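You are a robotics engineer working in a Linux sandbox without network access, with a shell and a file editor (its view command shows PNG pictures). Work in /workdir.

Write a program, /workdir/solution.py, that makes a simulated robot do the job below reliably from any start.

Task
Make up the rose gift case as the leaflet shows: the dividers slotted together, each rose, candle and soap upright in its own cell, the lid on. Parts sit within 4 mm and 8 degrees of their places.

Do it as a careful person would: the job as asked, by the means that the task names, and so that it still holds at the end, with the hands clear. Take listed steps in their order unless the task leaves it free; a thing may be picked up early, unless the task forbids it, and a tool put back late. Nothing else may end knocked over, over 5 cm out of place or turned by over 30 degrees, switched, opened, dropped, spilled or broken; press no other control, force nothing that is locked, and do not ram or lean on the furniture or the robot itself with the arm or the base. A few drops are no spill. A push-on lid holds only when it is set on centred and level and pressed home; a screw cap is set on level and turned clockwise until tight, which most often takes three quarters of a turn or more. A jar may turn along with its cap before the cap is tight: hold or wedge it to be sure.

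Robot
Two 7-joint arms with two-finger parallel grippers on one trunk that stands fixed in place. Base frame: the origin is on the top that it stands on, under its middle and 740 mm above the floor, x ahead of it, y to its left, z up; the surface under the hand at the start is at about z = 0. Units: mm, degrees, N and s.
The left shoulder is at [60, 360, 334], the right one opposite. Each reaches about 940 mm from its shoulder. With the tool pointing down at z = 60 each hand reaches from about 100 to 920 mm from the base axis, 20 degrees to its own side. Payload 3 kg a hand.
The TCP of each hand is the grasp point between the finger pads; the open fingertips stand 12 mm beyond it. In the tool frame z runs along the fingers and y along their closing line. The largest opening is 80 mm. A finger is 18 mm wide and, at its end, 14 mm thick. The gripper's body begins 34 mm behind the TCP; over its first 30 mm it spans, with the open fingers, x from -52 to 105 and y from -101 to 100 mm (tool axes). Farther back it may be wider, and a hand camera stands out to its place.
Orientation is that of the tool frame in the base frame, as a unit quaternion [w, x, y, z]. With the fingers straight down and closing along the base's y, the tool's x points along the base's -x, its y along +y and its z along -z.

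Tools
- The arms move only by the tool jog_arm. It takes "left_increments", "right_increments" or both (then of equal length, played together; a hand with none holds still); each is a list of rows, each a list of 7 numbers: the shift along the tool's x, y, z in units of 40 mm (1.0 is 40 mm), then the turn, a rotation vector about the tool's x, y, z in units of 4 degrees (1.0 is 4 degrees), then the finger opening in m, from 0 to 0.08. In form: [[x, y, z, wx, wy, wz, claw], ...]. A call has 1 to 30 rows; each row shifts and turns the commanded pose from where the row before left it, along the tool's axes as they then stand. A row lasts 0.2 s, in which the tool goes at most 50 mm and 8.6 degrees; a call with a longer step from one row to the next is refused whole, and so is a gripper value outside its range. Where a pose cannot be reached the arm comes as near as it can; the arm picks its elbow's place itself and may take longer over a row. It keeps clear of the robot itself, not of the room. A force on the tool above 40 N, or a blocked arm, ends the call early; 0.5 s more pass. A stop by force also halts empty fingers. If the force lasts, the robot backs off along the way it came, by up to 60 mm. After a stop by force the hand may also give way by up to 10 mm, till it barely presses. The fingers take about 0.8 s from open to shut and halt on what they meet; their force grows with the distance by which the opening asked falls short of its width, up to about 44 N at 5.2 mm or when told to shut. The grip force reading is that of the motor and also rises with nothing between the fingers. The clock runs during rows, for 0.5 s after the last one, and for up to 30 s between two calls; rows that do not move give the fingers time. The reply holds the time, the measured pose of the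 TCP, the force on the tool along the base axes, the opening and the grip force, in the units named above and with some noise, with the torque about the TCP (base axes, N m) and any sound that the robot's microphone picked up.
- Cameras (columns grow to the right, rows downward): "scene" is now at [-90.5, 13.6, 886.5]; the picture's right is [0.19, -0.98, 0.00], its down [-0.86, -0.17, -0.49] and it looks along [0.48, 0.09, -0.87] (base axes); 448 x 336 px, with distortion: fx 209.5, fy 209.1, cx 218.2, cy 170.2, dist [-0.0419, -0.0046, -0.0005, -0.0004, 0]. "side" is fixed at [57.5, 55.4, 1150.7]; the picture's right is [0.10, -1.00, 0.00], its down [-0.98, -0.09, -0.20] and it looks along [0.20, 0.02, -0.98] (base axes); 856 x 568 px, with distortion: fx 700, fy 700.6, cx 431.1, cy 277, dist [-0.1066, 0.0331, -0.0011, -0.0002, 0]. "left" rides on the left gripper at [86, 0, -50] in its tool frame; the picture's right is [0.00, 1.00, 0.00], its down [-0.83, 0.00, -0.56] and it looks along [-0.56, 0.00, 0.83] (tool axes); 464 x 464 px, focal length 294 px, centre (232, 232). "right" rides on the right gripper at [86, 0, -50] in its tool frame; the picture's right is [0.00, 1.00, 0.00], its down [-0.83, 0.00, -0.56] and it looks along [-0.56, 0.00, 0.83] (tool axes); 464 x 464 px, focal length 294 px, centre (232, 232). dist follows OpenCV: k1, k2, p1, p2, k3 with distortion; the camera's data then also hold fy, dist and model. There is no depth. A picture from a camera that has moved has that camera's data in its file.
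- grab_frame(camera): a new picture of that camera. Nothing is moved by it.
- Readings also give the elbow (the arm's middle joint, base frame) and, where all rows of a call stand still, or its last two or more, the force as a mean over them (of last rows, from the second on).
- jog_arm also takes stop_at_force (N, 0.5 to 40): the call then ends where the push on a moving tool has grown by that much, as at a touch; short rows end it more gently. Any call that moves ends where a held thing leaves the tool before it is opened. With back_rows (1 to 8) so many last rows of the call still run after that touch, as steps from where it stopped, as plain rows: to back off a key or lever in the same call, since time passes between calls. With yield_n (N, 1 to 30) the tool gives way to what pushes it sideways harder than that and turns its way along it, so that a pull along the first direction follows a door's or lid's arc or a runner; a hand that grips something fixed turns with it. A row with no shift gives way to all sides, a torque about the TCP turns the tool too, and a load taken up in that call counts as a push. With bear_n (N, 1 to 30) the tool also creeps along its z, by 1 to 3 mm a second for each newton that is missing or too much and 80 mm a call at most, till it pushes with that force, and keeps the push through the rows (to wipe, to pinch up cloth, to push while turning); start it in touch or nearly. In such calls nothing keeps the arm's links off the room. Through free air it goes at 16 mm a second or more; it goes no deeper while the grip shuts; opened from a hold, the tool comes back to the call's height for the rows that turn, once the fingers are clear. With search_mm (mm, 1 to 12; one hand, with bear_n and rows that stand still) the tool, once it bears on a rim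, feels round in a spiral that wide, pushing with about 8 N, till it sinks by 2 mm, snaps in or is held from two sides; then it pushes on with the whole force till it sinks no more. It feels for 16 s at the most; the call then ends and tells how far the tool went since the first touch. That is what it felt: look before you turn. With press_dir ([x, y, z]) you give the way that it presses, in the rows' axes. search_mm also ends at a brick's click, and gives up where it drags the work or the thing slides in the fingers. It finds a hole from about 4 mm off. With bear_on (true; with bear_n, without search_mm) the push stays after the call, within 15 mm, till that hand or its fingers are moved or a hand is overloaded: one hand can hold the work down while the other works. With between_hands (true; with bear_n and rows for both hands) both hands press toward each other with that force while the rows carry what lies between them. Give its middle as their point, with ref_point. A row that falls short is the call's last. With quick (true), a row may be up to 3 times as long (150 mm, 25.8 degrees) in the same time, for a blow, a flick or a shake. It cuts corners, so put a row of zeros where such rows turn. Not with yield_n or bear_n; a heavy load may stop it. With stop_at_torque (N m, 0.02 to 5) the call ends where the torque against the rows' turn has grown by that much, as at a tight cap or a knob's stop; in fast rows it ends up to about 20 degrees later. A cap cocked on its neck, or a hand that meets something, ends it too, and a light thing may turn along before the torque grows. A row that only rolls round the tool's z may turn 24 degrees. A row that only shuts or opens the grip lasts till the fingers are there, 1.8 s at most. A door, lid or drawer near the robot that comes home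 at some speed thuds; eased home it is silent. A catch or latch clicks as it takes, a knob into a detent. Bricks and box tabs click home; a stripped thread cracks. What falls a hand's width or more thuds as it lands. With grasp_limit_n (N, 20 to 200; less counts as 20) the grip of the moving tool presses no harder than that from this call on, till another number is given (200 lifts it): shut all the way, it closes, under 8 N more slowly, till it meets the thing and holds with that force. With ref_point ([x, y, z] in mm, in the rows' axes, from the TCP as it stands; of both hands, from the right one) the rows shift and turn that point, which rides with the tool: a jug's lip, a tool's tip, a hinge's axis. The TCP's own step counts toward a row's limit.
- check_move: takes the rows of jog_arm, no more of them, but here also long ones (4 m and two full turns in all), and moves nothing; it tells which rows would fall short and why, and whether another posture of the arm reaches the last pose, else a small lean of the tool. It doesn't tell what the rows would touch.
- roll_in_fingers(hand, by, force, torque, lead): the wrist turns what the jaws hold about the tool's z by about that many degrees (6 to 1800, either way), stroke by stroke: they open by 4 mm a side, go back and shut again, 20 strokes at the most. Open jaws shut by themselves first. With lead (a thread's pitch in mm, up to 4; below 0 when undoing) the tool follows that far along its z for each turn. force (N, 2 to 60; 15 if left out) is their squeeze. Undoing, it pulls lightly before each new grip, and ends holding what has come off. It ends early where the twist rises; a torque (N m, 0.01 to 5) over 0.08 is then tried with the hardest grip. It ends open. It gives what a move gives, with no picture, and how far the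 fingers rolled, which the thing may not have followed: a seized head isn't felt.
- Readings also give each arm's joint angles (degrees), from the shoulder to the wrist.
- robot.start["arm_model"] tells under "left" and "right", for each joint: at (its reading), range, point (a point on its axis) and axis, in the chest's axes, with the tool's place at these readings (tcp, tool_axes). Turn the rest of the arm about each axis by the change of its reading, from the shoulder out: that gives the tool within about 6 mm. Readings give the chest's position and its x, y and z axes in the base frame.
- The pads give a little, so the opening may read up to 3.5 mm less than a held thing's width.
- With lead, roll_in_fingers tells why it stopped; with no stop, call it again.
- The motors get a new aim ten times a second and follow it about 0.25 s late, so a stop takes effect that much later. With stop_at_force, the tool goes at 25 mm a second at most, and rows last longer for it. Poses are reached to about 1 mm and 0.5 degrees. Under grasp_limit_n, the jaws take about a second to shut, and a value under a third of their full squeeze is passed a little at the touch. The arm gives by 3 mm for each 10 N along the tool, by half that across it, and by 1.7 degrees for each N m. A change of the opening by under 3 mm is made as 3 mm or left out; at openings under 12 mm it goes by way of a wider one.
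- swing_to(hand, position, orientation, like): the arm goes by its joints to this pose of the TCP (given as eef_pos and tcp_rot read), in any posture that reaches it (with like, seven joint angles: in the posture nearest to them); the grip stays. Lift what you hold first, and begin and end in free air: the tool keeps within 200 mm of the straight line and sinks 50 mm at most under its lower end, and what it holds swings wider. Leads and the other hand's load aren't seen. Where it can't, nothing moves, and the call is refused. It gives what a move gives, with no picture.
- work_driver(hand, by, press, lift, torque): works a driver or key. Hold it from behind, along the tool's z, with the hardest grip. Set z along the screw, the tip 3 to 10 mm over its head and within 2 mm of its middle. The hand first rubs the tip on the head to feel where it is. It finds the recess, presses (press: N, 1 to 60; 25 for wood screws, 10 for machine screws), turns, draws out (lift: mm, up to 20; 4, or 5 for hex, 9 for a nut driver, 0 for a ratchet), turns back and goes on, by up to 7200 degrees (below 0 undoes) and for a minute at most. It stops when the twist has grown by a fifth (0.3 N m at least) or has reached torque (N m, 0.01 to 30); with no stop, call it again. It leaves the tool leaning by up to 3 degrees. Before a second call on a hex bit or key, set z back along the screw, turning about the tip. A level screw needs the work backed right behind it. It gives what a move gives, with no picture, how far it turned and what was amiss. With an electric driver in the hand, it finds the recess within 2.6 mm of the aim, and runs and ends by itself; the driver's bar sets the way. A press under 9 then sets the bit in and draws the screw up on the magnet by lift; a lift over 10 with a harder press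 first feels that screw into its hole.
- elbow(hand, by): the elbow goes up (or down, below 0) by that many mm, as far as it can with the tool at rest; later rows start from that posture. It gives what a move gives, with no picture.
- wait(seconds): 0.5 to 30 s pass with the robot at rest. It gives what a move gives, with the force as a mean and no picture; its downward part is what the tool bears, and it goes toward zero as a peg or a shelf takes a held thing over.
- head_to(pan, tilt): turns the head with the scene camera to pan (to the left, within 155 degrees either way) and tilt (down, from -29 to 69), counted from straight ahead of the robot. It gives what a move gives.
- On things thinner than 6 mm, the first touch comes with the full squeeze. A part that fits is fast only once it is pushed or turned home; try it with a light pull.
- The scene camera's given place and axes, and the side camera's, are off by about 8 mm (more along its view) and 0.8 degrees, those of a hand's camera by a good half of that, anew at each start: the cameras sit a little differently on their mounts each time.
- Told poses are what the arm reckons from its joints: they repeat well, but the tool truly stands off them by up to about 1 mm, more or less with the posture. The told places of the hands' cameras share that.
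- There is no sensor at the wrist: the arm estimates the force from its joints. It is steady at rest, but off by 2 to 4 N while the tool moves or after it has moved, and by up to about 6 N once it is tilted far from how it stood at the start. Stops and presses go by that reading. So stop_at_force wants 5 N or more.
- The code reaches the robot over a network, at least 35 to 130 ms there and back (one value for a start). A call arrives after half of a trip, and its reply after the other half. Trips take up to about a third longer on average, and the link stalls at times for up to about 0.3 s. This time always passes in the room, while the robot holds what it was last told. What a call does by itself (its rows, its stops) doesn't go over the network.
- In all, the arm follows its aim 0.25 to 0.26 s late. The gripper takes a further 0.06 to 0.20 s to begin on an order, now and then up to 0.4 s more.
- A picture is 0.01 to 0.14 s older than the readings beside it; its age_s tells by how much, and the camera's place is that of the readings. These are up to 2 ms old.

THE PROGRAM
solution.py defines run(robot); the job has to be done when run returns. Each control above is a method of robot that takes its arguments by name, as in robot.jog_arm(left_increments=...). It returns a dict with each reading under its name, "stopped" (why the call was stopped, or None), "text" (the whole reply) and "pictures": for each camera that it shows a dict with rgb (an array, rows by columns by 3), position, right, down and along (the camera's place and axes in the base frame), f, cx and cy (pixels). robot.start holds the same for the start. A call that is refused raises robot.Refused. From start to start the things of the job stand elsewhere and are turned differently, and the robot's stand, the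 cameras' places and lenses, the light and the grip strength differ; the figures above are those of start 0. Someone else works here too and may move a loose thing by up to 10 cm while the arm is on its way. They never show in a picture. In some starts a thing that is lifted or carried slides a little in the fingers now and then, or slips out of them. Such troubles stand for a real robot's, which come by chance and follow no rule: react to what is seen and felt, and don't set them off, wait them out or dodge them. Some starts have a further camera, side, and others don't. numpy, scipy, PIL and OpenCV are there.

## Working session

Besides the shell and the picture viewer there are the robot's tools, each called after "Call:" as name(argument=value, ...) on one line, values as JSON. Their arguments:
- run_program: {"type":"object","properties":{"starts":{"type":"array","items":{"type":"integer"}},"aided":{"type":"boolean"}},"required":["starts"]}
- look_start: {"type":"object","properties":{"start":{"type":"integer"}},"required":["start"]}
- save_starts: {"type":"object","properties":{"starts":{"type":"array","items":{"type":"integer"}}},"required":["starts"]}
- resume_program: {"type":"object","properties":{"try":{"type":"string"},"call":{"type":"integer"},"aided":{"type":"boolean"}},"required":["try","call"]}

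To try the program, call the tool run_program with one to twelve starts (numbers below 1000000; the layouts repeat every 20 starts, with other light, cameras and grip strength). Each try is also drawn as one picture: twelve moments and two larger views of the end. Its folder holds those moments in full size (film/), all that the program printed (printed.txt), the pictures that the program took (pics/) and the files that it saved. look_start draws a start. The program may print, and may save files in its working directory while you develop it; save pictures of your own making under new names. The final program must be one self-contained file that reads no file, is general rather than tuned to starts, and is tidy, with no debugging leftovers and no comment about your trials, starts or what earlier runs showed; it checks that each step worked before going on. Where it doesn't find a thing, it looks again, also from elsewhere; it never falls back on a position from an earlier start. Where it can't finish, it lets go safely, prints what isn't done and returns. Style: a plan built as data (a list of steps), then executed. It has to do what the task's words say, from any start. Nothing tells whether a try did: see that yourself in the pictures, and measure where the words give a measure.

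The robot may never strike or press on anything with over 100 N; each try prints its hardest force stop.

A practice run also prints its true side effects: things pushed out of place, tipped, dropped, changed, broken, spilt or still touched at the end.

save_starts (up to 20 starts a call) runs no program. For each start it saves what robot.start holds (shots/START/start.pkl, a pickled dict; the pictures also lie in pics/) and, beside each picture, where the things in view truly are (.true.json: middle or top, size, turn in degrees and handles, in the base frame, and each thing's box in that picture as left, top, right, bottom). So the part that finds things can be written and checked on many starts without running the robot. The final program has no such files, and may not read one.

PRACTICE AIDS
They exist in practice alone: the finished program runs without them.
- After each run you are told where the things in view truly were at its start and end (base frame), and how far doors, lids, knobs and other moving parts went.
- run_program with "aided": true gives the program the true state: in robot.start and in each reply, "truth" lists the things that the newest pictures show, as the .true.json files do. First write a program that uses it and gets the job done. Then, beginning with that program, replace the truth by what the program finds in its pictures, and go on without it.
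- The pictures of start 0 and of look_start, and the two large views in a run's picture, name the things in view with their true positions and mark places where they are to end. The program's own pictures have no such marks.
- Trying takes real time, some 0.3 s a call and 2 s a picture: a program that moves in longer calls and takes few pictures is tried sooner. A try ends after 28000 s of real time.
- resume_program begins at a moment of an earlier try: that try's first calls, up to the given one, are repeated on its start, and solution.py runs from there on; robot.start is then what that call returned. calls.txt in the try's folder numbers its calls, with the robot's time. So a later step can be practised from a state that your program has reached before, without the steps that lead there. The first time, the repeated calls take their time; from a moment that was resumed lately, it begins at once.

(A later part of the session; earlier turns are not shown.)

Call:
run_program(starts=[80,81,82,83,84,85,86,87,88,89,90,91])

```text
start 80: the program ran to its end; ended at 1042 s after 782 calls; force stops 0; side effects: none; picture: runs/034_start80/film.png
truly, at the start (base frame, mm): gift case middle [346.0, 92.0, 16.0], turned 98.0 degrees; long divider middle [228.0, 427.0, 21.0], turned -93.0 degrees; short divider middle [209.0, -179.0, 21.0], turned -96.0 degrees; long divider middle [268.0, 424.0, 21.0], turned -93.0 degrees; short divider middle [248.0, -184.0, 21.0], turned -96.0 degrees; votive candle middle [316.0, -112.0, 28.0], turned -96.0 degrees; votive candle middle [308.0, -190.0, 28.0], turned -96.0 degrees; rose bloom middle [285.0, -278.0, 29.0], turned -172.0 degrees; rose bloom middle [384.0, -99.0, 29.0], turned 162.0 degrees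; rose bloom middle [410.0, -184.0, 29.0], turned 94.0 degrees; rose bloom middle [385.0, -310.0, 29.0], turned 15.0 degrees; round soap middle [457.0, -111.0, 27.0], turned -83.0 degrees; round soap middle [478.0, -176.0, 27.0], turned -25.0 degrees; rose bloom middle [510.0, -307.0, 18.0], turned 123.0 degrees; clear case lid middle [443.0, 492.0, 47.0], turned -118.0 degrees; gift case leaflet middle [635.0, 114.0, 133.0], turned -92.0 degrees
truly, at the end (base frame, mm): gift case middle [346.0, 92.0, 16.0], turned 98.0 degrees; long divider middle [374.0, 96.0, 18.0], turned 97.0 degrees; short divider middle [350.0, 62.0, 18.0], turned 8.0 degrees; long divider middle [319.0, 89.0, 18.0], turned -83.0 degrees; short divider middle [343.0, 122.0, 18.0], turned -172.0 degrees; votive candle middle [354.0, 32.0, 25.0], turned -16.0 degrees; votive candle middle [338.0, 153.0, 25.0], turned -160.0 degrees; rose bloom middle [300.0, 25.0, 26.0], turned -92.0 degrees; rose bloom middle [408.0, 39.0, 26.0], turned 166.0 degrees; rose bloom middle [283.0, 144.0, 26.0], turned 119.0 degrees; rose bloom middle [392.0, 160.0, 26.0], turned 36.0 degrees; round soap middle [292.0, 85.0, 24.0], turned -42.0 degrees; round soap middle [400.0, 98.0, 24.0], turned 46.0 degrees; rose bloom middle [348.0, 91.0, 26.0], turned -167.0 degrees; clear case lid middle [346.0, 92.0, 52.0], turned 98.0 degrees
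soap at (0, 1): the soap is not where it was
The gift case is made up.

start 81: the program ran to its end; ended at 1310 s after 1008 calls; force stops 0; side effects: none; picture: runs/034_start81/film.png
truly, at the start (base frame, mm): gift case middle [378.0, 69.0, 16.0], turned -89.0 degrees; long divider middle [216.0, 367.0, 21.0], turned -78.0 degrees; short divider middle [227.0, -233.0, 21.0], turned -90.0 degrees; long divider middle [256.0, 375.0, 21.0], turned -78.0 degrees; short divider middle [267.0, -232.0, 21.0], turned -90.0 degrees; votive candle middle [327.0, -154.0, 28.0], turned -90.0 degrees; votive candle middle [327.0, -232.0, 28.0], turned -90.0 degrees; rose bloom middle [322.0, -293.0, 29.0], turned 83.0 degrees; rose bloom middle [538.0, -321.0, 18.0], turned 89.0 degrees; rose bloom middle [478.0, -211.0, 29.0], turned -105.0 degrees; rose bloom middle [281.0, -71.0, 18.0], turned 1.0 degrees; round soap middle [469.0, -100.0, 24.0], turned 111.0 degrees; round soap middle [401.0, -288.0, 27.0], turned -1.0 degrees; rose bloom middle [436.0, -385.0, 18.0], turned 178.0 degrees; clear case lid middle [405.0, 388.0, 48.0], turned -76.0 degrees; gift case leaflet middle [633.0, 10.0, 133.0], turned -89.0 degrees
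truly, at the end (base frame, mm): gift case middle [378.0, 69.0, 16.0], turned -89.0 degrees; long divider middle [406.0, 69.0, 18.0], turned -90.0 degrees; short divider middle [378.0, 38.0, 18.0], turned 0.0 degrees; long divider middle [351.0, 69.0, 18.0], turned -90.0 degrees; short divider middle [378.0, 99.0, 18.0], turned -179.0 degrees; votive candle middle [379.0, 9.0, 25.0], turned -76.0 degrees; votive candle middle [378.0, 129.0, 25.0], turned -77.0 degrees; rose bloom middle [433.0, 130.0, 26.0], turned 110.0 degrees; rose bloom middle [324.0, 8.0, 26.0], turned -146.0 degrees; rose bloom middle [323.0, 130.0, 26.0], turned -87.0 degrees; rose bloom middle [434.0, 9.0, 26.0], turned -167.0 degrees; round soap middle [433.0, 69.0, 24.0], turned 171.0 degrees; round soap middle [324.0, 67.0, 24.0], turned 11.0 degrees; rose bloom middle [377.0, 69.0, 26.0], turned -6.0 degrees; clear case lid middle [378.0, 69.0, 52.0], turned -89.0 degrees
soap at (0, -1): the soap is off its place
soap at (0, -1): the right arm stopped in row 4 (right hand): the held thing left the tool; the commanded pose is now the measured one
The gift case is made up.

start 82: the program ran to its end; ended at 1133 s after 924 calls; force stops 0; side effects: none; picture: runs/034_start82/film.png
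truly, at the start (base frame, mm): gift case middle [382.0, -26.0, 16.0], turned -170.0 degrees; long divider middle [206.0, 270.0, 21.0], turned -84.0 degrees; short divider middle [230.0, -330.0, 21.0], turned -90.0 degrees; long divider middle [246.0, 274.0, 21.0], turned -84.0 degrees; short divider middle [270.0, -330.0, 21.0], turned -90.0 degrees; votive candle middle [319.0, -194.0, 24.0], turned -40.0 degrees; votive candle middle [339.0, -316.0, 28.0], turned -77.0 degrees; rose bloom middle [278.0, -479.0, 18.0], turned -180.0 degrees; rose bloom middle [403.0, -252.0, 29.0], turned -90.0 degrees; rose bloom middle [403.0, -330.0, 29.0], turned -90.0 degrees; rose bloom middle [403.0, -408.0, 29.0], turned -90.0 degrees; round soap middle [485.0, -262.0, 27.0], turned -136.0 degrees; round soap middle [476.0, -330.0, 27.0], turned -90.0 degrees; rose bloom middle [492.0, -406.0, 29.0], turned 134.0 degrees; clear case lid middle [366.0, 339.0, 48.0], turned -79.0 degrees; gift case leaflet middle [627.0, -5.0, 133.0], turned -91.0 degrees
truly, at the end (base frame, mm): gift case middle [382.0, -25.0, 16.0], turned -170.0 degrees; long divider middle [387.0, -52.0, 18.0], turned -170.0 degrees; short divider middle [352.0, -30.0, 18.0], turned -80.0 degrees; long divider middle [377.0, 2.0, 18.0], turned -170.0 degrees; short divider middle [412.0, -20.0, 18.0], turned -80.0 degrees; votive candle middle [320.0, -38.0, 25.0], turned -96.0 degrees; votive candle middle [442.0, -15.0, 25.0], turned -53.0 degrees; rose bloom middle [333.0, -91.0, 26.0], turned -162.0 degrees; rose bloom middle [313.0, 17.0, 26.0], turned -153.0 degrees; rose bloom middle [433.0, 39.0, 26.0], turned -26.0 degrees; rose bloom middle [452.0, -69.0, 26.0], turned 23.0 degrees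; round soap middle [391.0, -80.0, 24.0], turned -103.0 degrees; round soap middle [373.0, 29.0, 24.0], turned 7.0 degrees; rose bloom middle [382.0, -26.0, 26.0], turned -159.0 degrees; clear case lid middle [383.0, -26.0, 52.0], turned -170.0 degrees
soap at (0, -1): the right arm stopped in row 4 (right hand): the held thing left the tool; the commanded pose is now the measured one
red rose at (1, 1): the red rose is not where it was
The gift case is made up.

start 83: the program ran to its end; ended at 1018 s after 818 calls; force stops 0; side effects: none; picture: runs/034_start83/film.png
truly, at the start (base frame, mm): gift case middle [309.0, -58.0, 16.0], turned -61.0 degrees; long divider middle [205.0, 216.0, 21.0], turned -79.0 degrees; short divider middle [220.0, -395.0, 21.0], turned -89.0 degrees; long divider middle [244.0, 223.0, 21.0], turned -79.0 degrees; short divider middle [260.0, -394.0, 21.0], turned -89.0 degrees; votive candle middle [296.0, -312.0, 28.0], turned -75.0 degrees; votive candle middle [320.0, -393.0, 28.0], turned -89.0 degrees; rose bloom middle [306.0, -500.0, 29.0], turned 78.0 degrees; rose bloom middle [392.0, -314.0, 29.0], turned -89.0 degrees; rose bloom middle [393.0, -392.0, 29.0], turned -89.0 degrees; rose bloom middle [394.0, -470.0, 29.0], turned -89.0 degrees; round soap middle [458.0, -333.0, 27.0], turned -11.0 degrees; round soap middle [466.0, -391.0, 27.0], turned -89.0 degrees; rose bloom middle [467.0, -469.0, 29.0], turned -89.0 degrees; clear case lid middle [372.0, 263.0, 48.0], turned -89.0 degrees; gift case leaflet middle [620.0, -75.0, 133.0], turned -90.0 degrees
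truly, at the end (base frame, mm): gift case middle [309.0, -58.0, 16.0], turned -61.0 degrees; long divider middle [285.0, -71.0, 18.0], turned -61.0 degrees; short divider middle [324.0, -84.0, 18.0], turned 29.0 degrees; long divider middle [333.0, -44.0, 18.0], turned 119.0 degrees; short divider middle [295.0, -31.0, 18.0], turned 29.0 degrees; votive candle middle [279.0, -5.0, 25.0], turned -58.0 degrees; votive candle middle [339.0, -112.0, 25.0], turned -117.0 degrees; rose bloom middle [290.0, -139.0, 26.0], turned -144.0 degrees; rose bloom middle [232.0, -31.0, 26.0], turned -131.0 degrees; rose bloom middle [327.0, 23.0, 26.0], turned -132.0 degrees; rose bloom middle [388.0, -82.0, 26.0], turned -95.0 degrees; round soap middle [260.0, -84.0, 24.0], turned -53.0 degrees; round soap middle [357.0, -31.0, 24.0], turned -63.0 degrees; rose bloom middle [309.0, -57.0, 26.0], turned -47.0 degrees; clear case lid middle [309.0, -57.0, 52.0], turned -61.0 degrees
red rose at (-1, 1): the right arm stopped in row 7 (right hand): the held thing left the tool; the commanded pose is now the measured one
The gift case is made up.

start 84: the program ran to its end; ended at 1156 s after 921 calls; force stops 0; side effects: none; picture: runs/034_start84/film.png
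truly, at the start (base frame, mm): gift case middle [352.0, -18.0, 16.0], turned 163.0 degrees; long divider middle [206.0, 342.0, 21.0], turned -99.0 degrees; short divider middle [224.0, -329.0, 21.0], turned -87.0 degrees; long divider middle [246.0, 336.0, 21.0], turned -99.0 degrees; short divider middle [264.0, -327.0, 21.0], turned -87.0 degrees; votive candle middle [291.0, -193.0, 25.0], turned -172.0 degrees; votive candle middle [371.0, -258.0, 28.0], turned -83.0 degrees; rose bloom middle [310.0, -356.0, 29.0], turned 31.0 degrees; rose bloom middle [354.0, -204.0, 29.0], turned 3.0 degrees; rose bloom middle [302.0, -269.0, 29.0], turned -10.0 degrees; rose bloom middle [382.0, -395.0, 29.0], turned -87.0 degrees; round soap middle [453.0, -246.0, 27.0], turned -170.0 degrees; round soap middle [524.0, -410.0, 23.0], turned 20.0 degrees; rose bloom middle [450.0, -422.0, 29.0], turned -120.0 degrees; clear case lid middle [384.0, 315.0, 48.0], turned -99.0 degrees; gift case leaflet middle [623.0, -38.0, 133.0], turned -90.0 degrees
truly, at the end (base frame, mm): gift case middle [351.0, -18.0, 16.0], turned 163.0 degrees; long divider middle [359.0, 8.0, 18.0], turned -17.0 degrees; short divider middle [380.0, -28.0, 18.0], turned -107.0 degrees; long divider middle [342.0, -45.0, 18.0], turned -17.0 degrees; short divider middle [322.0, -10.0, 18.0], turned -107.0 degrees; votive candle middle [409.0, -36.0, 25.0], turned -171.0 degrees; votive candle middle [292.0, 0.0, 25.0], turned -83.0 degrees; rose bloom middle [308.0, 53.0, 26.0], turned 76.0 degrees; rose bloom middle [426.0, 16.0, 26.0], turned 48.0 degrees; rose bloom middle [277.0, -52.0, 26.0], turned 7.0 degrees; rose bloom middle [394.0, -89.0, 26.0], turned -71.0 degrees; round soap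 middle [335.0, -71.0, 24.0], turned -146.0 degrees; round soap middle [368.0, 34.0, 24.0], turned 119.0 degrees; rose bloom middle [351.0, -18.0, 26.0], turned -80.0 degrees; clear case lid middle [352.0, -18.0, 52.0], turned 163.0 degrees
red rose at (1, -1): the red rose is not where it was
The gift case is made up.

start 85: the program ran to its end; ended at 1106 s after 888 calls; force stops 0; side effects: none; picture: runs/034_start85/film.png
truly, at the start (base frame, mm): gift case middle [356.0, -122.0, 16.0], turned 144.0 degrees; long divider middle [207.0, 239.0, 21.0], turned -97.0 degrees; short divider middle [230.0, -430.0, 21.0], turned -90.0 degrees; long divider middle [246.0, 234.0, 21.0], turned -97.0 degrees; short divider middle [270.0, -430.0, 21.0], turned -90.0 degrees; votive candle middle [330.0, -352.0, 28.0], turned -90.0 degrees; votive candle middle [333.0, -417.0, 28.0], turned 11.0 degrees; rose bloom middle [393.0, -534.0, 29.0], turned -40.0 degrees; rose bloom middle [403.0, -352.0, 29.0], turned -90.0 degrees; rose bloom middle [421.0, -408.0, 29.0], turned 89.0 degrees; rose bloom middle [480.0, -590.0, 18.0], turned -176.0 degrees; round soap middle [486.0, -365.0, 27.0], turned 88.0 degrees; round soap middle [476.0, -430.0, 27.0], turned -90.0 degrees; rose bloom middle [482.0, -489.0, 29.0], turned 18.0 degrees; clear case lid middle [387.0, 258.0, 48.0], turned 163.0 degrees; gift case leaflet middle [629.0, -166.0, 133.0], turned -91.0 degrees
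truly, at the end (base frame, mm): gift case middle [357.0, -122.0, 16.0], turned 144.0 degrees; long divider middle [373.0, -101.0, 18.0], turned -36.0 degrees; short divider middle [381.0, -141.0, 18.0], turned 54.0 degrees; long divider middle [340.0, -145.0, 18.0], turned -36.0 degrees; short divider middle [332.0, -105.0, 18.0], turned -126.0 degrees; votive candle middle [307.0, -89.0, 25.0], turned -92.0 degrees; votive candle middle [406.0, -160.0, 25.0], turned 8.0 degrees; rose bloom middle [340.0, -40.0, 26.0], turned 7.0 degrees; rose bloom middle [275.0, -132.0, 26.0], turned -107.0 degrees; rose bloom middle [374.0, -202.0, 26.0], turned 160.0 degrees; rose bloom middle [436.0, -112.0, 26.0], turned 92.0 degrees; round soap middle [324.0, -167.0, 24.0], turned 50.0 degrees; round soap middle [389.0, -78.0, 24.0], turned -45.0 degrees; rose bloom middle [357.0, -121.0, 26.0], turned 92.0 degrees; clear case lid middle [356.0, -122.0, 52.0], turned 144.0 degrees
soap at (0, -1): the right arm stopped in row 4 (right hand): the held thing left the tool; the commanded pose is now the measured one
red rose at (1, -1): the right arm stopped in row 3 (right hand): the held thing left the tool; the commanded pose is now the measured one
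The gift case is made up.

start 86: the program ran to its end; ended at 960 s after 753 calls; force stops 0; side effects: none; picture: runs/034_start86/film.png
truly, at the start (base frame, mm): gift case middle [313.0, 50.0, 16.0], turned -4.0 degrees; long divider middle [213.0, 325.0, 21.0], turned -83.0 degrees; short divider middle [227.0, -225.0, 21.0], turned -91.0 degrees; long divider middle [253.0, 330.0, 21.0], turned -83.0 degrees; short divider middle [267.0, -225.0, 21.0], turned -91.0 degrees; votive candle middle [328.0, -148.0, 28.0], turned -91.0 degrees; votive candle middle [305.0, -227.0, 28.0], turned 162.0 degrees; rose bloom middle [343.0, -321.0, 29.0], turned 88.0 degrees; rose bloom middle [401.0, -149.0, 29.0], turned -91.0 degrees; rose bloom middle [426.0, -243.0, 29.0], turned -156.0 degrees; rose bloom middle [399.0, -305.0, 29.0], turned -91.0 degrees; round soap middle [472.0, -108.0, 27.0], turned -44.0 degrees; round soap middle [502.0, -247.0, 27.0], turned -10.0 degrees; rose bloom middle [477.0, -340.0, 29.0], turned 46.0 degrees; clear case lid middle [419.0, 441.0, 46.0], turned 78.0 degrees; gift case trimmings board middle [357.0, -226.0, 9.0], turned -91.0 degrees
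truly, at the end (base frame, mm): gift case middle [312.0, 50.0, 16.0], turned -4.0 degrees; long divider middle [314.0, 77.0, 18.0], turned -4.0 degrees; short divider middle [282.0, 53.0, 18.0], turned -94.0 degrees; long divider middle [310.0, 23.0, 18.0], turned -4.0 degrees; short divider middle [343.0, 47.0, 18.0], turned -94.0 degrees; votive candle middle [374.0, 45.0, 25.0], turned -73.0 degrees; votive candle middle [252.0, 55.0, 25.0], turned 175.0 degrees; rose bloom middle [376.0, 101.0, 26.0], turned 102.0 degrees; rose bloom middle [247.0, -1.0, 26.0], turned -98.0 degrees; rose bloom middle [256.0, 109.0, 26.0], turned -149.0 degrees; rose bloom middle [368.0, -8.0, 26.0], turned -18.0 degrees; round soap middle [308.0, -6.0, 24.0], turned -19.0 degrees; round soap middle [317.0, 105.0, 24.0], turned 12.0 degrees; rose bloom middle [311.0, 50.0, 26.0], turned 142.0 degrees; clear case lid middle [313.0, 50.0, 52.0], turned -4.0 degrees
lid: the left arm stopped in row 4 (left hand): the held thing left the tool; the commanded pose is now the measured one
The gift case is made up.

start 87: the program ran to its end; ended at 994 s after 787 calls; force stops 0; side effects: none; picture: runs/034_start87/film.png
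truly, at the start (base frame, mm): gift case middle [389.0, -7.0, 16.0], turned 6.0 degrees; long divider middle [207.0, 243.0, 21.0], turned -87.0 degrees; short divider middle [223.0, -278.0, 21.0], turned -91.0 degrees; long divider middle [247.0, 245.0, 21.0], turned -87.0 degrees; short divider middle [263.0, -279.0, 21.0], turned -91.0 degrees; votive candle middle [317.0, -170.0, 28.0], turned 113.0 degrees; votive candle middle [311.0, -259.0, 28.0], turned -115.0 degrees; rose bloom middle [310.0, -346.0, 29.0], turned 145.0 degrees; rose bloom middle [398.0, -204.0, 29.0], turned -91.0 degrees; rose bloom middle [394.0, -268.0, 29.0], turned 23.0 degrees; rose bloom middle [383.0, -399.0, 29.0], turned 2.0 degrees; round soap middle [484.0, -177.0, 27.0], turned 142.0 degrees; round soap middle [469.0, -284.0, 27.0], turned -91.0 degrees; rose bloom middle [466.0, -346.0, 29.0], turned -29.0 degrees; clear case lid middle [387.0, 253.0, 48.0], turned -87.0 degrees; gift case leaflet middle [624.0, 5.0, 133.0], turned -90.0 degrees
truly, at the end (base frame, mm): gift case middle [389.0, -8.0, 16.0], turned 6.0 degrees; long divider middle [392.0, -35.0, 18.0], turned -174.0 degrees; short divider middle [358.0, -12.0, 18.0], turned 96.0 degrees; long divider middle [386.0, 19.0, 18.0], turned -174.0 degrees; short divider middle [419.0, -5.0, 18.0], turned -84.0 degrees; votive candle middle [450.0, 0.0, 25.0], turned 138.0 degrees; votive candle middle [328.0, -13.0, 25.0], turned -107.0 degrees; rose bloom middle [321.0, 40.0, 26.0], turned 88.0 degrees; rose bloom middle [445.0, 55.0, 26.0], turned -67.0 degrees; rose bloom middle [457.0, -55.0, 26.0], turned 48.0 degrees; rose bloom middle [335.0, -68.0, 26.0], turned -71.0 degrees; round soap middle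 [383.0, 47.0, 24.0], turned 175.0 degrees; round soap middle [395.0, -62.0, 24.0], turned 2.0 degrees; rose bloom middle [389.0, -8.0, 26.0], turned 79.0 degrees; clear case lid middle [390.0, -7.0, 52.0], turned -174.0 degrees
red rose at (-1, -1): the red rose is off its place
The gift case is made up.

start 88: the program ran to its end; ended at 1214 s after 932 calls; force stops 0; side effects: none; picture: runs/034_start88/film.png
truly, at the start (base frame, mm): gift case middle [370.0, -70.0, 16.0], turned 1.0 degrees; long divider middle [221.0, 192.0, 21.0], turned -77.0 degrees; short divider middle [210.0, -330.0, 21.0], turned -91.0 degrees; long divider middle [260.0, 201.0, 21.0], turned -77.0 degrees; short divider middle [250.0, -330.0, 21.0], turned -91.0 degrees; votive candle middle [315.0, -186.0, 24.0], turned -23.0 degrees; votive candle middle [310.0, -331.0, 28.0], turned -91.0 degrees; rose bloom middle [292.0, -448.0, 29.0], turned 31.0 degrees; rose bloom middle [399.0, -187.0, 22.0], turned 67.0 degrees; rose bloom middle [386.0, -313.0, 29.0], turned -177.0 degrees; rose bloom middle [381.0, -434.0, 29.0], turned -135.0 degrees; round soap middle [456.0, -254.0, 27.0], turned -91.0 degrees; round soap middle [456.0, -332.0, 27.0], turned -91.0 degrees; rose bloom middle [484.0, -421.0, 29.0], turned 100.0 degrees; clear case lid middle [445.0, 310.0, 46.0], turned 101.0 degrees; gift case leaflet middle [637.0, -50.0, 133.0], turned -90.0 degrees
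truly, at the end (base frame, mm): gift case middle [371.0, -70.0, 16.0], turned 1.0 degrees; long divider middle [371.0, -42.0, 18.0], turned -178.0 degrees; short divider middle [340.0, -71.0, 18.0], turned 91.0 degrees; long divider middle [371.0, -97.0, 18.0], turned -179.0 degrees; short divider middle [402.0, -69.0, 18.0], turned -89.0 degrees; votive candle middle [310.0, -72.0, 25.0], turned 37.0 degrees; votive candle middle [432.0, -67.0, 25.0], turned -22.0 degrees; rose bloom middle [431.0, -124.0, 26.0], turned -76.0 degrees; rose bloom middle [312.0, -127.0, 26.0], turned 44.0 degrees; rose bloom middle [430.0, -13.0, 26.0], turned -158.0 degrees; rose bloom middle [308.0, -17.0, 26.0], turned 14.0 degrees; round soap middle [369.0, -15.0, 24.0], turned -70.0 degrees; round soap middle [372.0, -125.0, 24.0], turned -71.0 degrees; rose bloom middle [371.0, -70.0, 26.0], turned 144.0 degrees; clear case lid middle [371.0, -70.0, 52.0], turned 1.0 degrees
red rose at (1, -1): the red rose is not where it was
The gift case is made up.

start 89: the program ran to its end; ended at 1111 s after 856 calls; force stops 0; side effects: none; picture: runs/034_start89/film.png
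truly, at the start (base frame, mm): gift case middle [312.0, 38.0, 16.0], turned 82.0 degrees; long divider middle [184.0, 298.0, 21.0], turned -88.0 degrees; short divider middle [180.0, -280.0, 21.0], turned -90.0 degrees; long divider middle [224.0, 299.0, 21.0], turned -88.0 degrees; short divider middle [220.0, -280.0, 21.0], turned -90.0 degrees; votive candle middle [231.0, -145.0, 24.0], turned -150.0 degrees; votive candle middle [260.0, -261.0, 28.0], turned -95.0 degrees; rose bloom middle [282.0, -391.0, 29.0], turned 11.0 degrees; rose bloom middle [347.0, -218.0, 29.0], turned 151.0 degrees; rose bloom middle [342.0, -325.0, 29.0], turned -149.0 degrees; rose bloom middle [397.0, -398.0, 29.0], turned -113.0 degrees; round soap middle [438.0, -144.0, 23.0], turned 134.0 degrees; round soap middle [449.0, -300.0, 27.0], turned 2.0 degrees; rose bloom middle [499.0, -418.0, 18.0], turned -113.0 degrees; clear case lid middle [386.0, 393.0, 46.0], turned -5.0 degrees; gift case leaflet middle [586.0, -4.0, 133.0], turned -90.0 degrees
truly, at the end (base frame, mm): gift case middle [312.0, 38.0, 16.0], turned 82.0 degrees; long divider middle [339.0, 33.0, 18.0], turned -98.0 degrees; short divider middle [309.0, 7.0, 18.0], turned 172.0 degrees; long divider middle [285.0, 41.0, 18.0], turned -98.0 degrees; short divider middle [317.0, 68.0, 18.0], turned 172.0 degrees; votive candle middle [304.0, -24.0, 25.0], turned -114.0 degrees; votive candle middle [320.0, 97.0, 25.0], turned -115.0 degrees; rose bloom middle [249.0, -14.0, 26.0], turned 22.0 degrees; rose bloom middle [374.0, 92.0, 26.0], turned 154.0 degrees; rose bloom middle [265.0, 106.0, 26.0], turned -144.0 degrees; rose bloom middle [358.0, -31.0, 26.0], turned -78.0 degrees; round soap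 middle [366.0, 30.0, 24.0], turned 74.0 degrees; round soap middle [257.0, 45.0, 24.0], turned -78.0 degrees; rose bloom middle [311.0, 37.0, 26.0], turned 71.0 degrees; clear case lid middle [312.0, 37.0, 52.0], turned -98.0 degrees
soap at (0, -1): the soap is off its place
The gift case is made up.

start 90: the program ran to its end; ended at 1022 s after 794 calls; force stops 0; side effects: none; picture: runs/034_start90/film.png
truly, at the start (base frame, mm): gift case middle [317.0, 53.0, 16.0], turned 90.0 degrees; long divider middle [233.0, 319.0, 21.0], turned -90.0 degrees; short divider middle [219.0, -229.0, 21.0], turned -89.0 degrees; long divider middle [273.0, 319.0, 21.0], turned -90.0 degrees; short divider middle [259.0, -229.0, 21.0], turned -89.0 degrees; votive candle middle [293.0, -71.0, 19.0], turned 179.0 degrees; votive candle middle [280.0, -362.0, 25.0], turned 10.0 degrees; rose bloom middle [313.0, -286.0, 29.0], turned 13.0 degrees; rose bloom middle [391.0, -149.0, 29.0], turned -89.0 degrees; rose bloom middle [392.0, -227.0, 29.0], turned -89.0 degrees; rose bloom middle [479.0, -315.0, 29.0], turned 87.0 degrees; round soap middle [464.0, -111.0, 27.0], turned 177.0 degrees; round soap middle [465.0, -206.0, 27.0], turned -125.0 degrees; rose bloom middle [309.0, -215.0, 29.0], turned 100.0 degrees; clear case lid middle [413.0, 318.0, 48.0], turned -90.0 degrees; gift case leaflet middle [640.0, 76.0, 133.0], turned -91.0 degrees
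truly, at the end (base frame, mm): gift case middle [317.0, 53.0, 16.0], turned 90.0 degrees; long divider middle [344.0, 53.0, 18.0], turned -90.0 degrees; short divider middle [316.0, 23.0, 18.0], turned 0.0 degrees; long divider middle [289.0, 54.0, 18.0], turned -90.0 degrees; short divider middle [316.0, 84.0, 18.0], turned 180.0 degrees; votive candle middle [316.0, -8.0, 25.0], turned 142.0 degrees; votive candle middle [317.0, 115.0, 25.0], turned -82.0 degrees; rose bloom middle [371.0, -8.0, 26.0], turned 40.0 degrees; rose bloom middle [372.0, 113.0, 26.0], turned -86.0 degrees; rose bloom middle [261.0, -8.0, 26.0], turned -76.0 degrees; rose bloom middle [261.0, 114.0, 26.0], turned 135.0 degrees; round soap middle [261.0, 54.0, 24.0], turned -150.0 degrees; round soap middle [372.0, 53.0, 24.0], turned -107.0 degrees; rose bloom middle [316.0, 53.0, 26.0], turned 112.0 degrees; clear case lid middle [316.0, 54.0, 52.0], turned -90.0 degrees
The gift case is made up.

start 91: the program ran to its end; ended at 1199 s after 876 calls; force stops 0; side effects: none; picture: runs/034_start91/film.png
truly, at the start (base frame, mm): gift case middle [348.0, 11.0, 16.0], turned 114.0 degrees; long divider middle [200.0, 340.0, 21.0], turned -103.0 degrees; short divider middle [213.0, -287.0, 21.0], turned -89.0 degrees; long divider middle [239.0, 331.0, 21.0], turned -103.0 degrees; short divider middle [253.0, -287.0, 21.0], turned -89.0 degrees; votive candle middle [297.0, -185.0, 28.0], turned 128.0 degrees; votive candle middle [316.0, -303.0, 28.0], turned -14.0 degrees; rose bloom middle [325.0, -399.0, 29.0], turned 157.0 degrees; rose bloom middle [378.0, -181.0, 29.0], turned 89.0 degrees; rose bloom middle [408.0, -263.0, 29.0], turned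 9.0 degrees; rose bloom middle [386.0, -363.0, 29.0], turned -89.0 degrees; round soap middle [458.0, -207.0, 27.0], turned -89.0 degrees; round soap middle [502.0, -283.0, 25.0], turned -108.0 degrees; rose bloom middle [459.0, -363.0, 29.0], turned -89.0 degrees; clear case lid middle [394.0, 378.0, 48.0], turned 91.0 degrees; gift case leaflet middle [621.0, 9.0, 133.0], turned -87.0 degrees
truly, at the end (base frame, mm): gift case middle [348.0, 12.0, 16.0], turned 114.0 degrees; long divider middle [373.0, 23.0, 18.0], turned 114.0 degrees; short divider middle [360.0, -16.0, 18.0], turned -156.0 degrees; long divider middle [323.0, 1.0, 18.0], turned 114.0 degrees; short divider middle [336.0, 39.0, 18.0], turned 24.0 degrees; votive candle middle [372.0, -43.0, 25.0], turned 80.0 degrees; votive candle middle [323.0, 68.0, 25.0], turned -47.0 degrees; rose bloom middle [422.0, -21.0, 26.0], turned 139.0 degrees; rose bloom middle [322.0, -64.0, 26.0], turned 41.0 degrees; rose bloom middle [272.0, 45.0, 26.0], turned 21.0 degrees; rose bloom middle [374.0, 90.0, 26.0], turned -137.0 degrees; round soap middle [297.0, -10.0, 24.0], turned -13.0 degrees; round soap middle [398.0, 35.0, 24.0], turned -13.0 degrees; rose bloom middle [347.0, 13.0, 26.0], turned -17.0 degrees; clear case lid middle [348.0, 13.0, 52.0], turned -66.0 degrees
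soap at (0, -1): the soap is off its place
The gift case is made up.
```

```bash
cd /workdir; cat ends.py; head -2 v/e028.txt; cat t81.py; ls runs/034_start80
```

```text
# each line: start; case x y yaw; long, short, long, short (x y yaw); 9 rounds (x y); lid (x y yaw)
import sys,numpy as np
worst=[]
for l in open(sys.argv[1]):
    if not l.strip(): continue
    p=[np.array(s.split(),float) for s in l.split(';')];c=p[1];a=np.radians(c[2]);R=np.array([[np.cos(a),-np.sin(a)],[np.sin(a),np.cos(a)]])
    loc=lambda q:(q[:2]-c[:2])@R
    d=[np.hypot(*(np.abs(loc(q))-w)) for q,w in zip(p[2:6],[(0,27.5),(30.5,0)]*2)]
    ang=[abs((q[2]-c[2]-o+90)%180-90) for q,o in zip(p[2:6]+[p[15]],(0,90,0,90,0))]
    cells=[tuple(np.round(loc(q)/[61,55]).astype(int)) for q in p[6:15]]
    r=[np.hypot(*(loc(q)-np.multiply(k,[61,55]))) for q,k in zip(p[6:15],cells)]
    kinds=[tuple(np.abs(k)) for k in cells]
    ok=kinds==[(1,0)]*2+[(1,1)]*4+[(0,1)]*2+[(0,0)] and len(set(cells))==9
    print(int(p[0][0]),'cells ok' if ok else 'CELLS WRONG','div',np.round(d,1),'rounds',np.round(r,1),'lid %.1f'%np.hypot(*loc(p[15])),'turn',max(ang));worst.append(max(d+r))
print(max(worst))
40;346 92 98;374 96 -82;350 62 -172;319 88 -83;342 123 -172;356 32;337 153;410 38;284 143;394 159;301 25;291 84;401 99;346 90;347 93 98
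41;378 68 -90;406 68 -90;379 38 0;351 68 -90;379 99 0;378 8;378 129;432 129;323 7;323 130;433 8;434 70;324 67;378 67;379 67 -90
import glob,cv2,numpy as np,sys
ims=[]
for d in sorted(glob.glob(f'runs/{sys.argv[1]}_*')):
    fs=sorted(glob.glob(d+'/film/*.png'));a,b=[cv2.imread(f)[50:310,170:500] for f in (fs[0],fs[-1])]
    im=np.hstack([a,b]);cv2.putText(im,d.split('start')[1],(5,25),0,.8,(0,0,255),2);ims.append(cv2.resize(im,None,fx=.9,fy=.9))
ims+=[ims[0]*0]*(-len(ims)%3)
cv2.imwrite('v/b.png',np.vstack([np.hstack(ims[i:i+3]) for i in range(0,len(ims),3)]))
calls.txt
film
film.png
pics
printed.txt
solution.py
```

```bash
cd /workdir; cat > v/e034.txt <<'E'
80;346 92 98;374 96 97;350 62 8;319 89 -83;343 122 -172;354 32;338 153;300 25;408 39;283 144;392 160;292 85;400 98;348 91;346 92 98
81;378 69 -89;406 69 -90;378 38 0;351 69 -90;378 99 -179;379 9;378 129;433 130;324 8;323 130;434 9;433 69;324 67;377 69;378 69 -89
82;382 -25 -170;387 -52 -170;352 -30 -80;377 2 -170;412 -20 -80;320 -38;442 -15;333 -91;313 17;433 39;452 -69;391 -80;373 29;382 -26;383 -26 -170
83;309 -58 -61;285 -71 -61;324 -84 29;333 -44 119;295 -31 29;279 -5;339 -112;290 -139;232 -31;327 23;388 -82;260 -84;357 -31;309 -57;309 -57 -61
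84;351 -18 163;359 8 -17;380 -28 -107;342 -45 -17;322 -10 -107;409 -36;292 0;308 53;426 16;277 -52;394 -89;335 -71;368 34;351 -18;352 -18 163
85;357 -122 144;373 -101 -36;381 -141 54;340 -145 -36;332 -105 -126;307 -89;406 -160;340 -40;275 -132;374 -202;436 -112;324 -167;389 -78;357 -121;356 -122 144
86;312 50 -4;314 77 -4;282 53 -94;310 23 -4;343 47 -94;374 45;252 55;376 101;247 -1;256 109;368 -8;308 -6;317 105;311 50;313 50 -4
87;389 -8 6;392 -35 -174;358 -12 96;386 19 -174;419 -5 -84;450 0;328 -13;321 40;445 55;457 -55;335 -68;383 47;395 -62;389 -8;390 -7 -174
88;371 -70 1;371 -42 -178;340 -71 91;371 -97 -179;402 -69 -89;310 -72;432 -67;431 -124;312 -127;430 -13;308 -17;369 -15;372 -125;371 -70;371 -70 1
89;312 38 82;339 33 -98;309 7 172;285 41 -98;317 68 172;304 -24;320 97;249 -14;374 92;265 106;358 -31;366 30;257 45;311 37;312 37 -98
90;317 53 90;344 53 -90;316 23 0;289 54 -90;316 84 180;316 -8;317 115;371 -8;372 113;261 -8;261 114;261 54;372 53;316 53;316 54 -90
91;348 12 114;373 23 114;360 -16 -156;323 1 114;336 39 24;372 -43;323 68;422 -21;322 -64;272 45;374 90;297 -10;398 35;347 13;348 13 -66
E
python3 ends.py v/e034.txt; python3 t81.py 034; ls runs/034_start80/film
```

```text
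80 cells ok div [0.8 0.3 0.9 1.3] rounds [0.6 0.8 1.1 1.  0.8 0.1 0.8 1.7 2.2] lid 0.0 turn 1.0
81 cells ok div [0.7 0.7 0.7 0.7] rounds [1.  1.5 1.4 1.  1.4 0.1 1.  1.4 1. ] lid 0.0 turn 1.0
82 cells ok div [0.2 0.3 0.2 0.3] rounds [3.1 0.6 2.  1.7 0.9 0.6 1.  0.6 1. ] lid 1.4 turn 0.0
83 cells ok div [0.3 0.7 0.7 0.9] rounds [0.6 0.8 1.1 0.7 1.1 3.  1.1 0.4 1. ] lid 1.0 turn 0.0
84 cells ok div [0.3 1.1 1.2 0.9] rounds [0.4 0.7 0.9 1.  0.9 0.9 0.4 1.1 0. ] lid 1.0 turn 0.0
85 cells ok div [1.3 1.3 1.1 1. ] rounds [2.9 2.2 1.6 1.4 0.4 3.  0.8 0.6 1. ] lid 1.0 turn 0.0
86 cells ok div [0.4 1.  0.4 1. ] rounds [1.4 1.1 0.8 0.5 1.  1.5 1.1 1.2 1. ] lid 1.0 turn 0.0
87 cells ok div [0.4 1.1 0.4 0.4] rounds [1.7 1.4 1.6 2.2 2.1 1.4 0.4 0.7 0. ] lid 1.4 turn 0.0
88 cells ok div [0.7 0.7 0.7 0.7] rounds [0.9 1.9 2.  1.4 1.4 1.4 1.  0.  0. ] lid 0.0 turn 1.0
89 cells ok div [1.2 1.5 0.9 0.8] rounds [1.7 1.5 0.8 1.6 1.  0.9 0.6 0.8 1.4] lid 1.0 turn 0.0
90 cells ok div [0.5 1.1 1.1 1.1] rounds [1.  1.  1.  1.  1.  1.  1.4 0.  1. ] lid 1.4 turn 0.0
91 cells ok div [0.2 0.4 0.2 1. ] rounds [1.1 0.3 1.1 2.2 1.  0.6 0.8 0.7 1.4] lid 1.0 turn 0.0
3.0835282447071406
00_0s.png
01_37s.png
02_70s.png
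03_118s.png
04_168s.png
05_240s.png
06_335s.png
07_472s.png
08_654s.png
09_765s.png
10_895s.png
11_1042s.png
```

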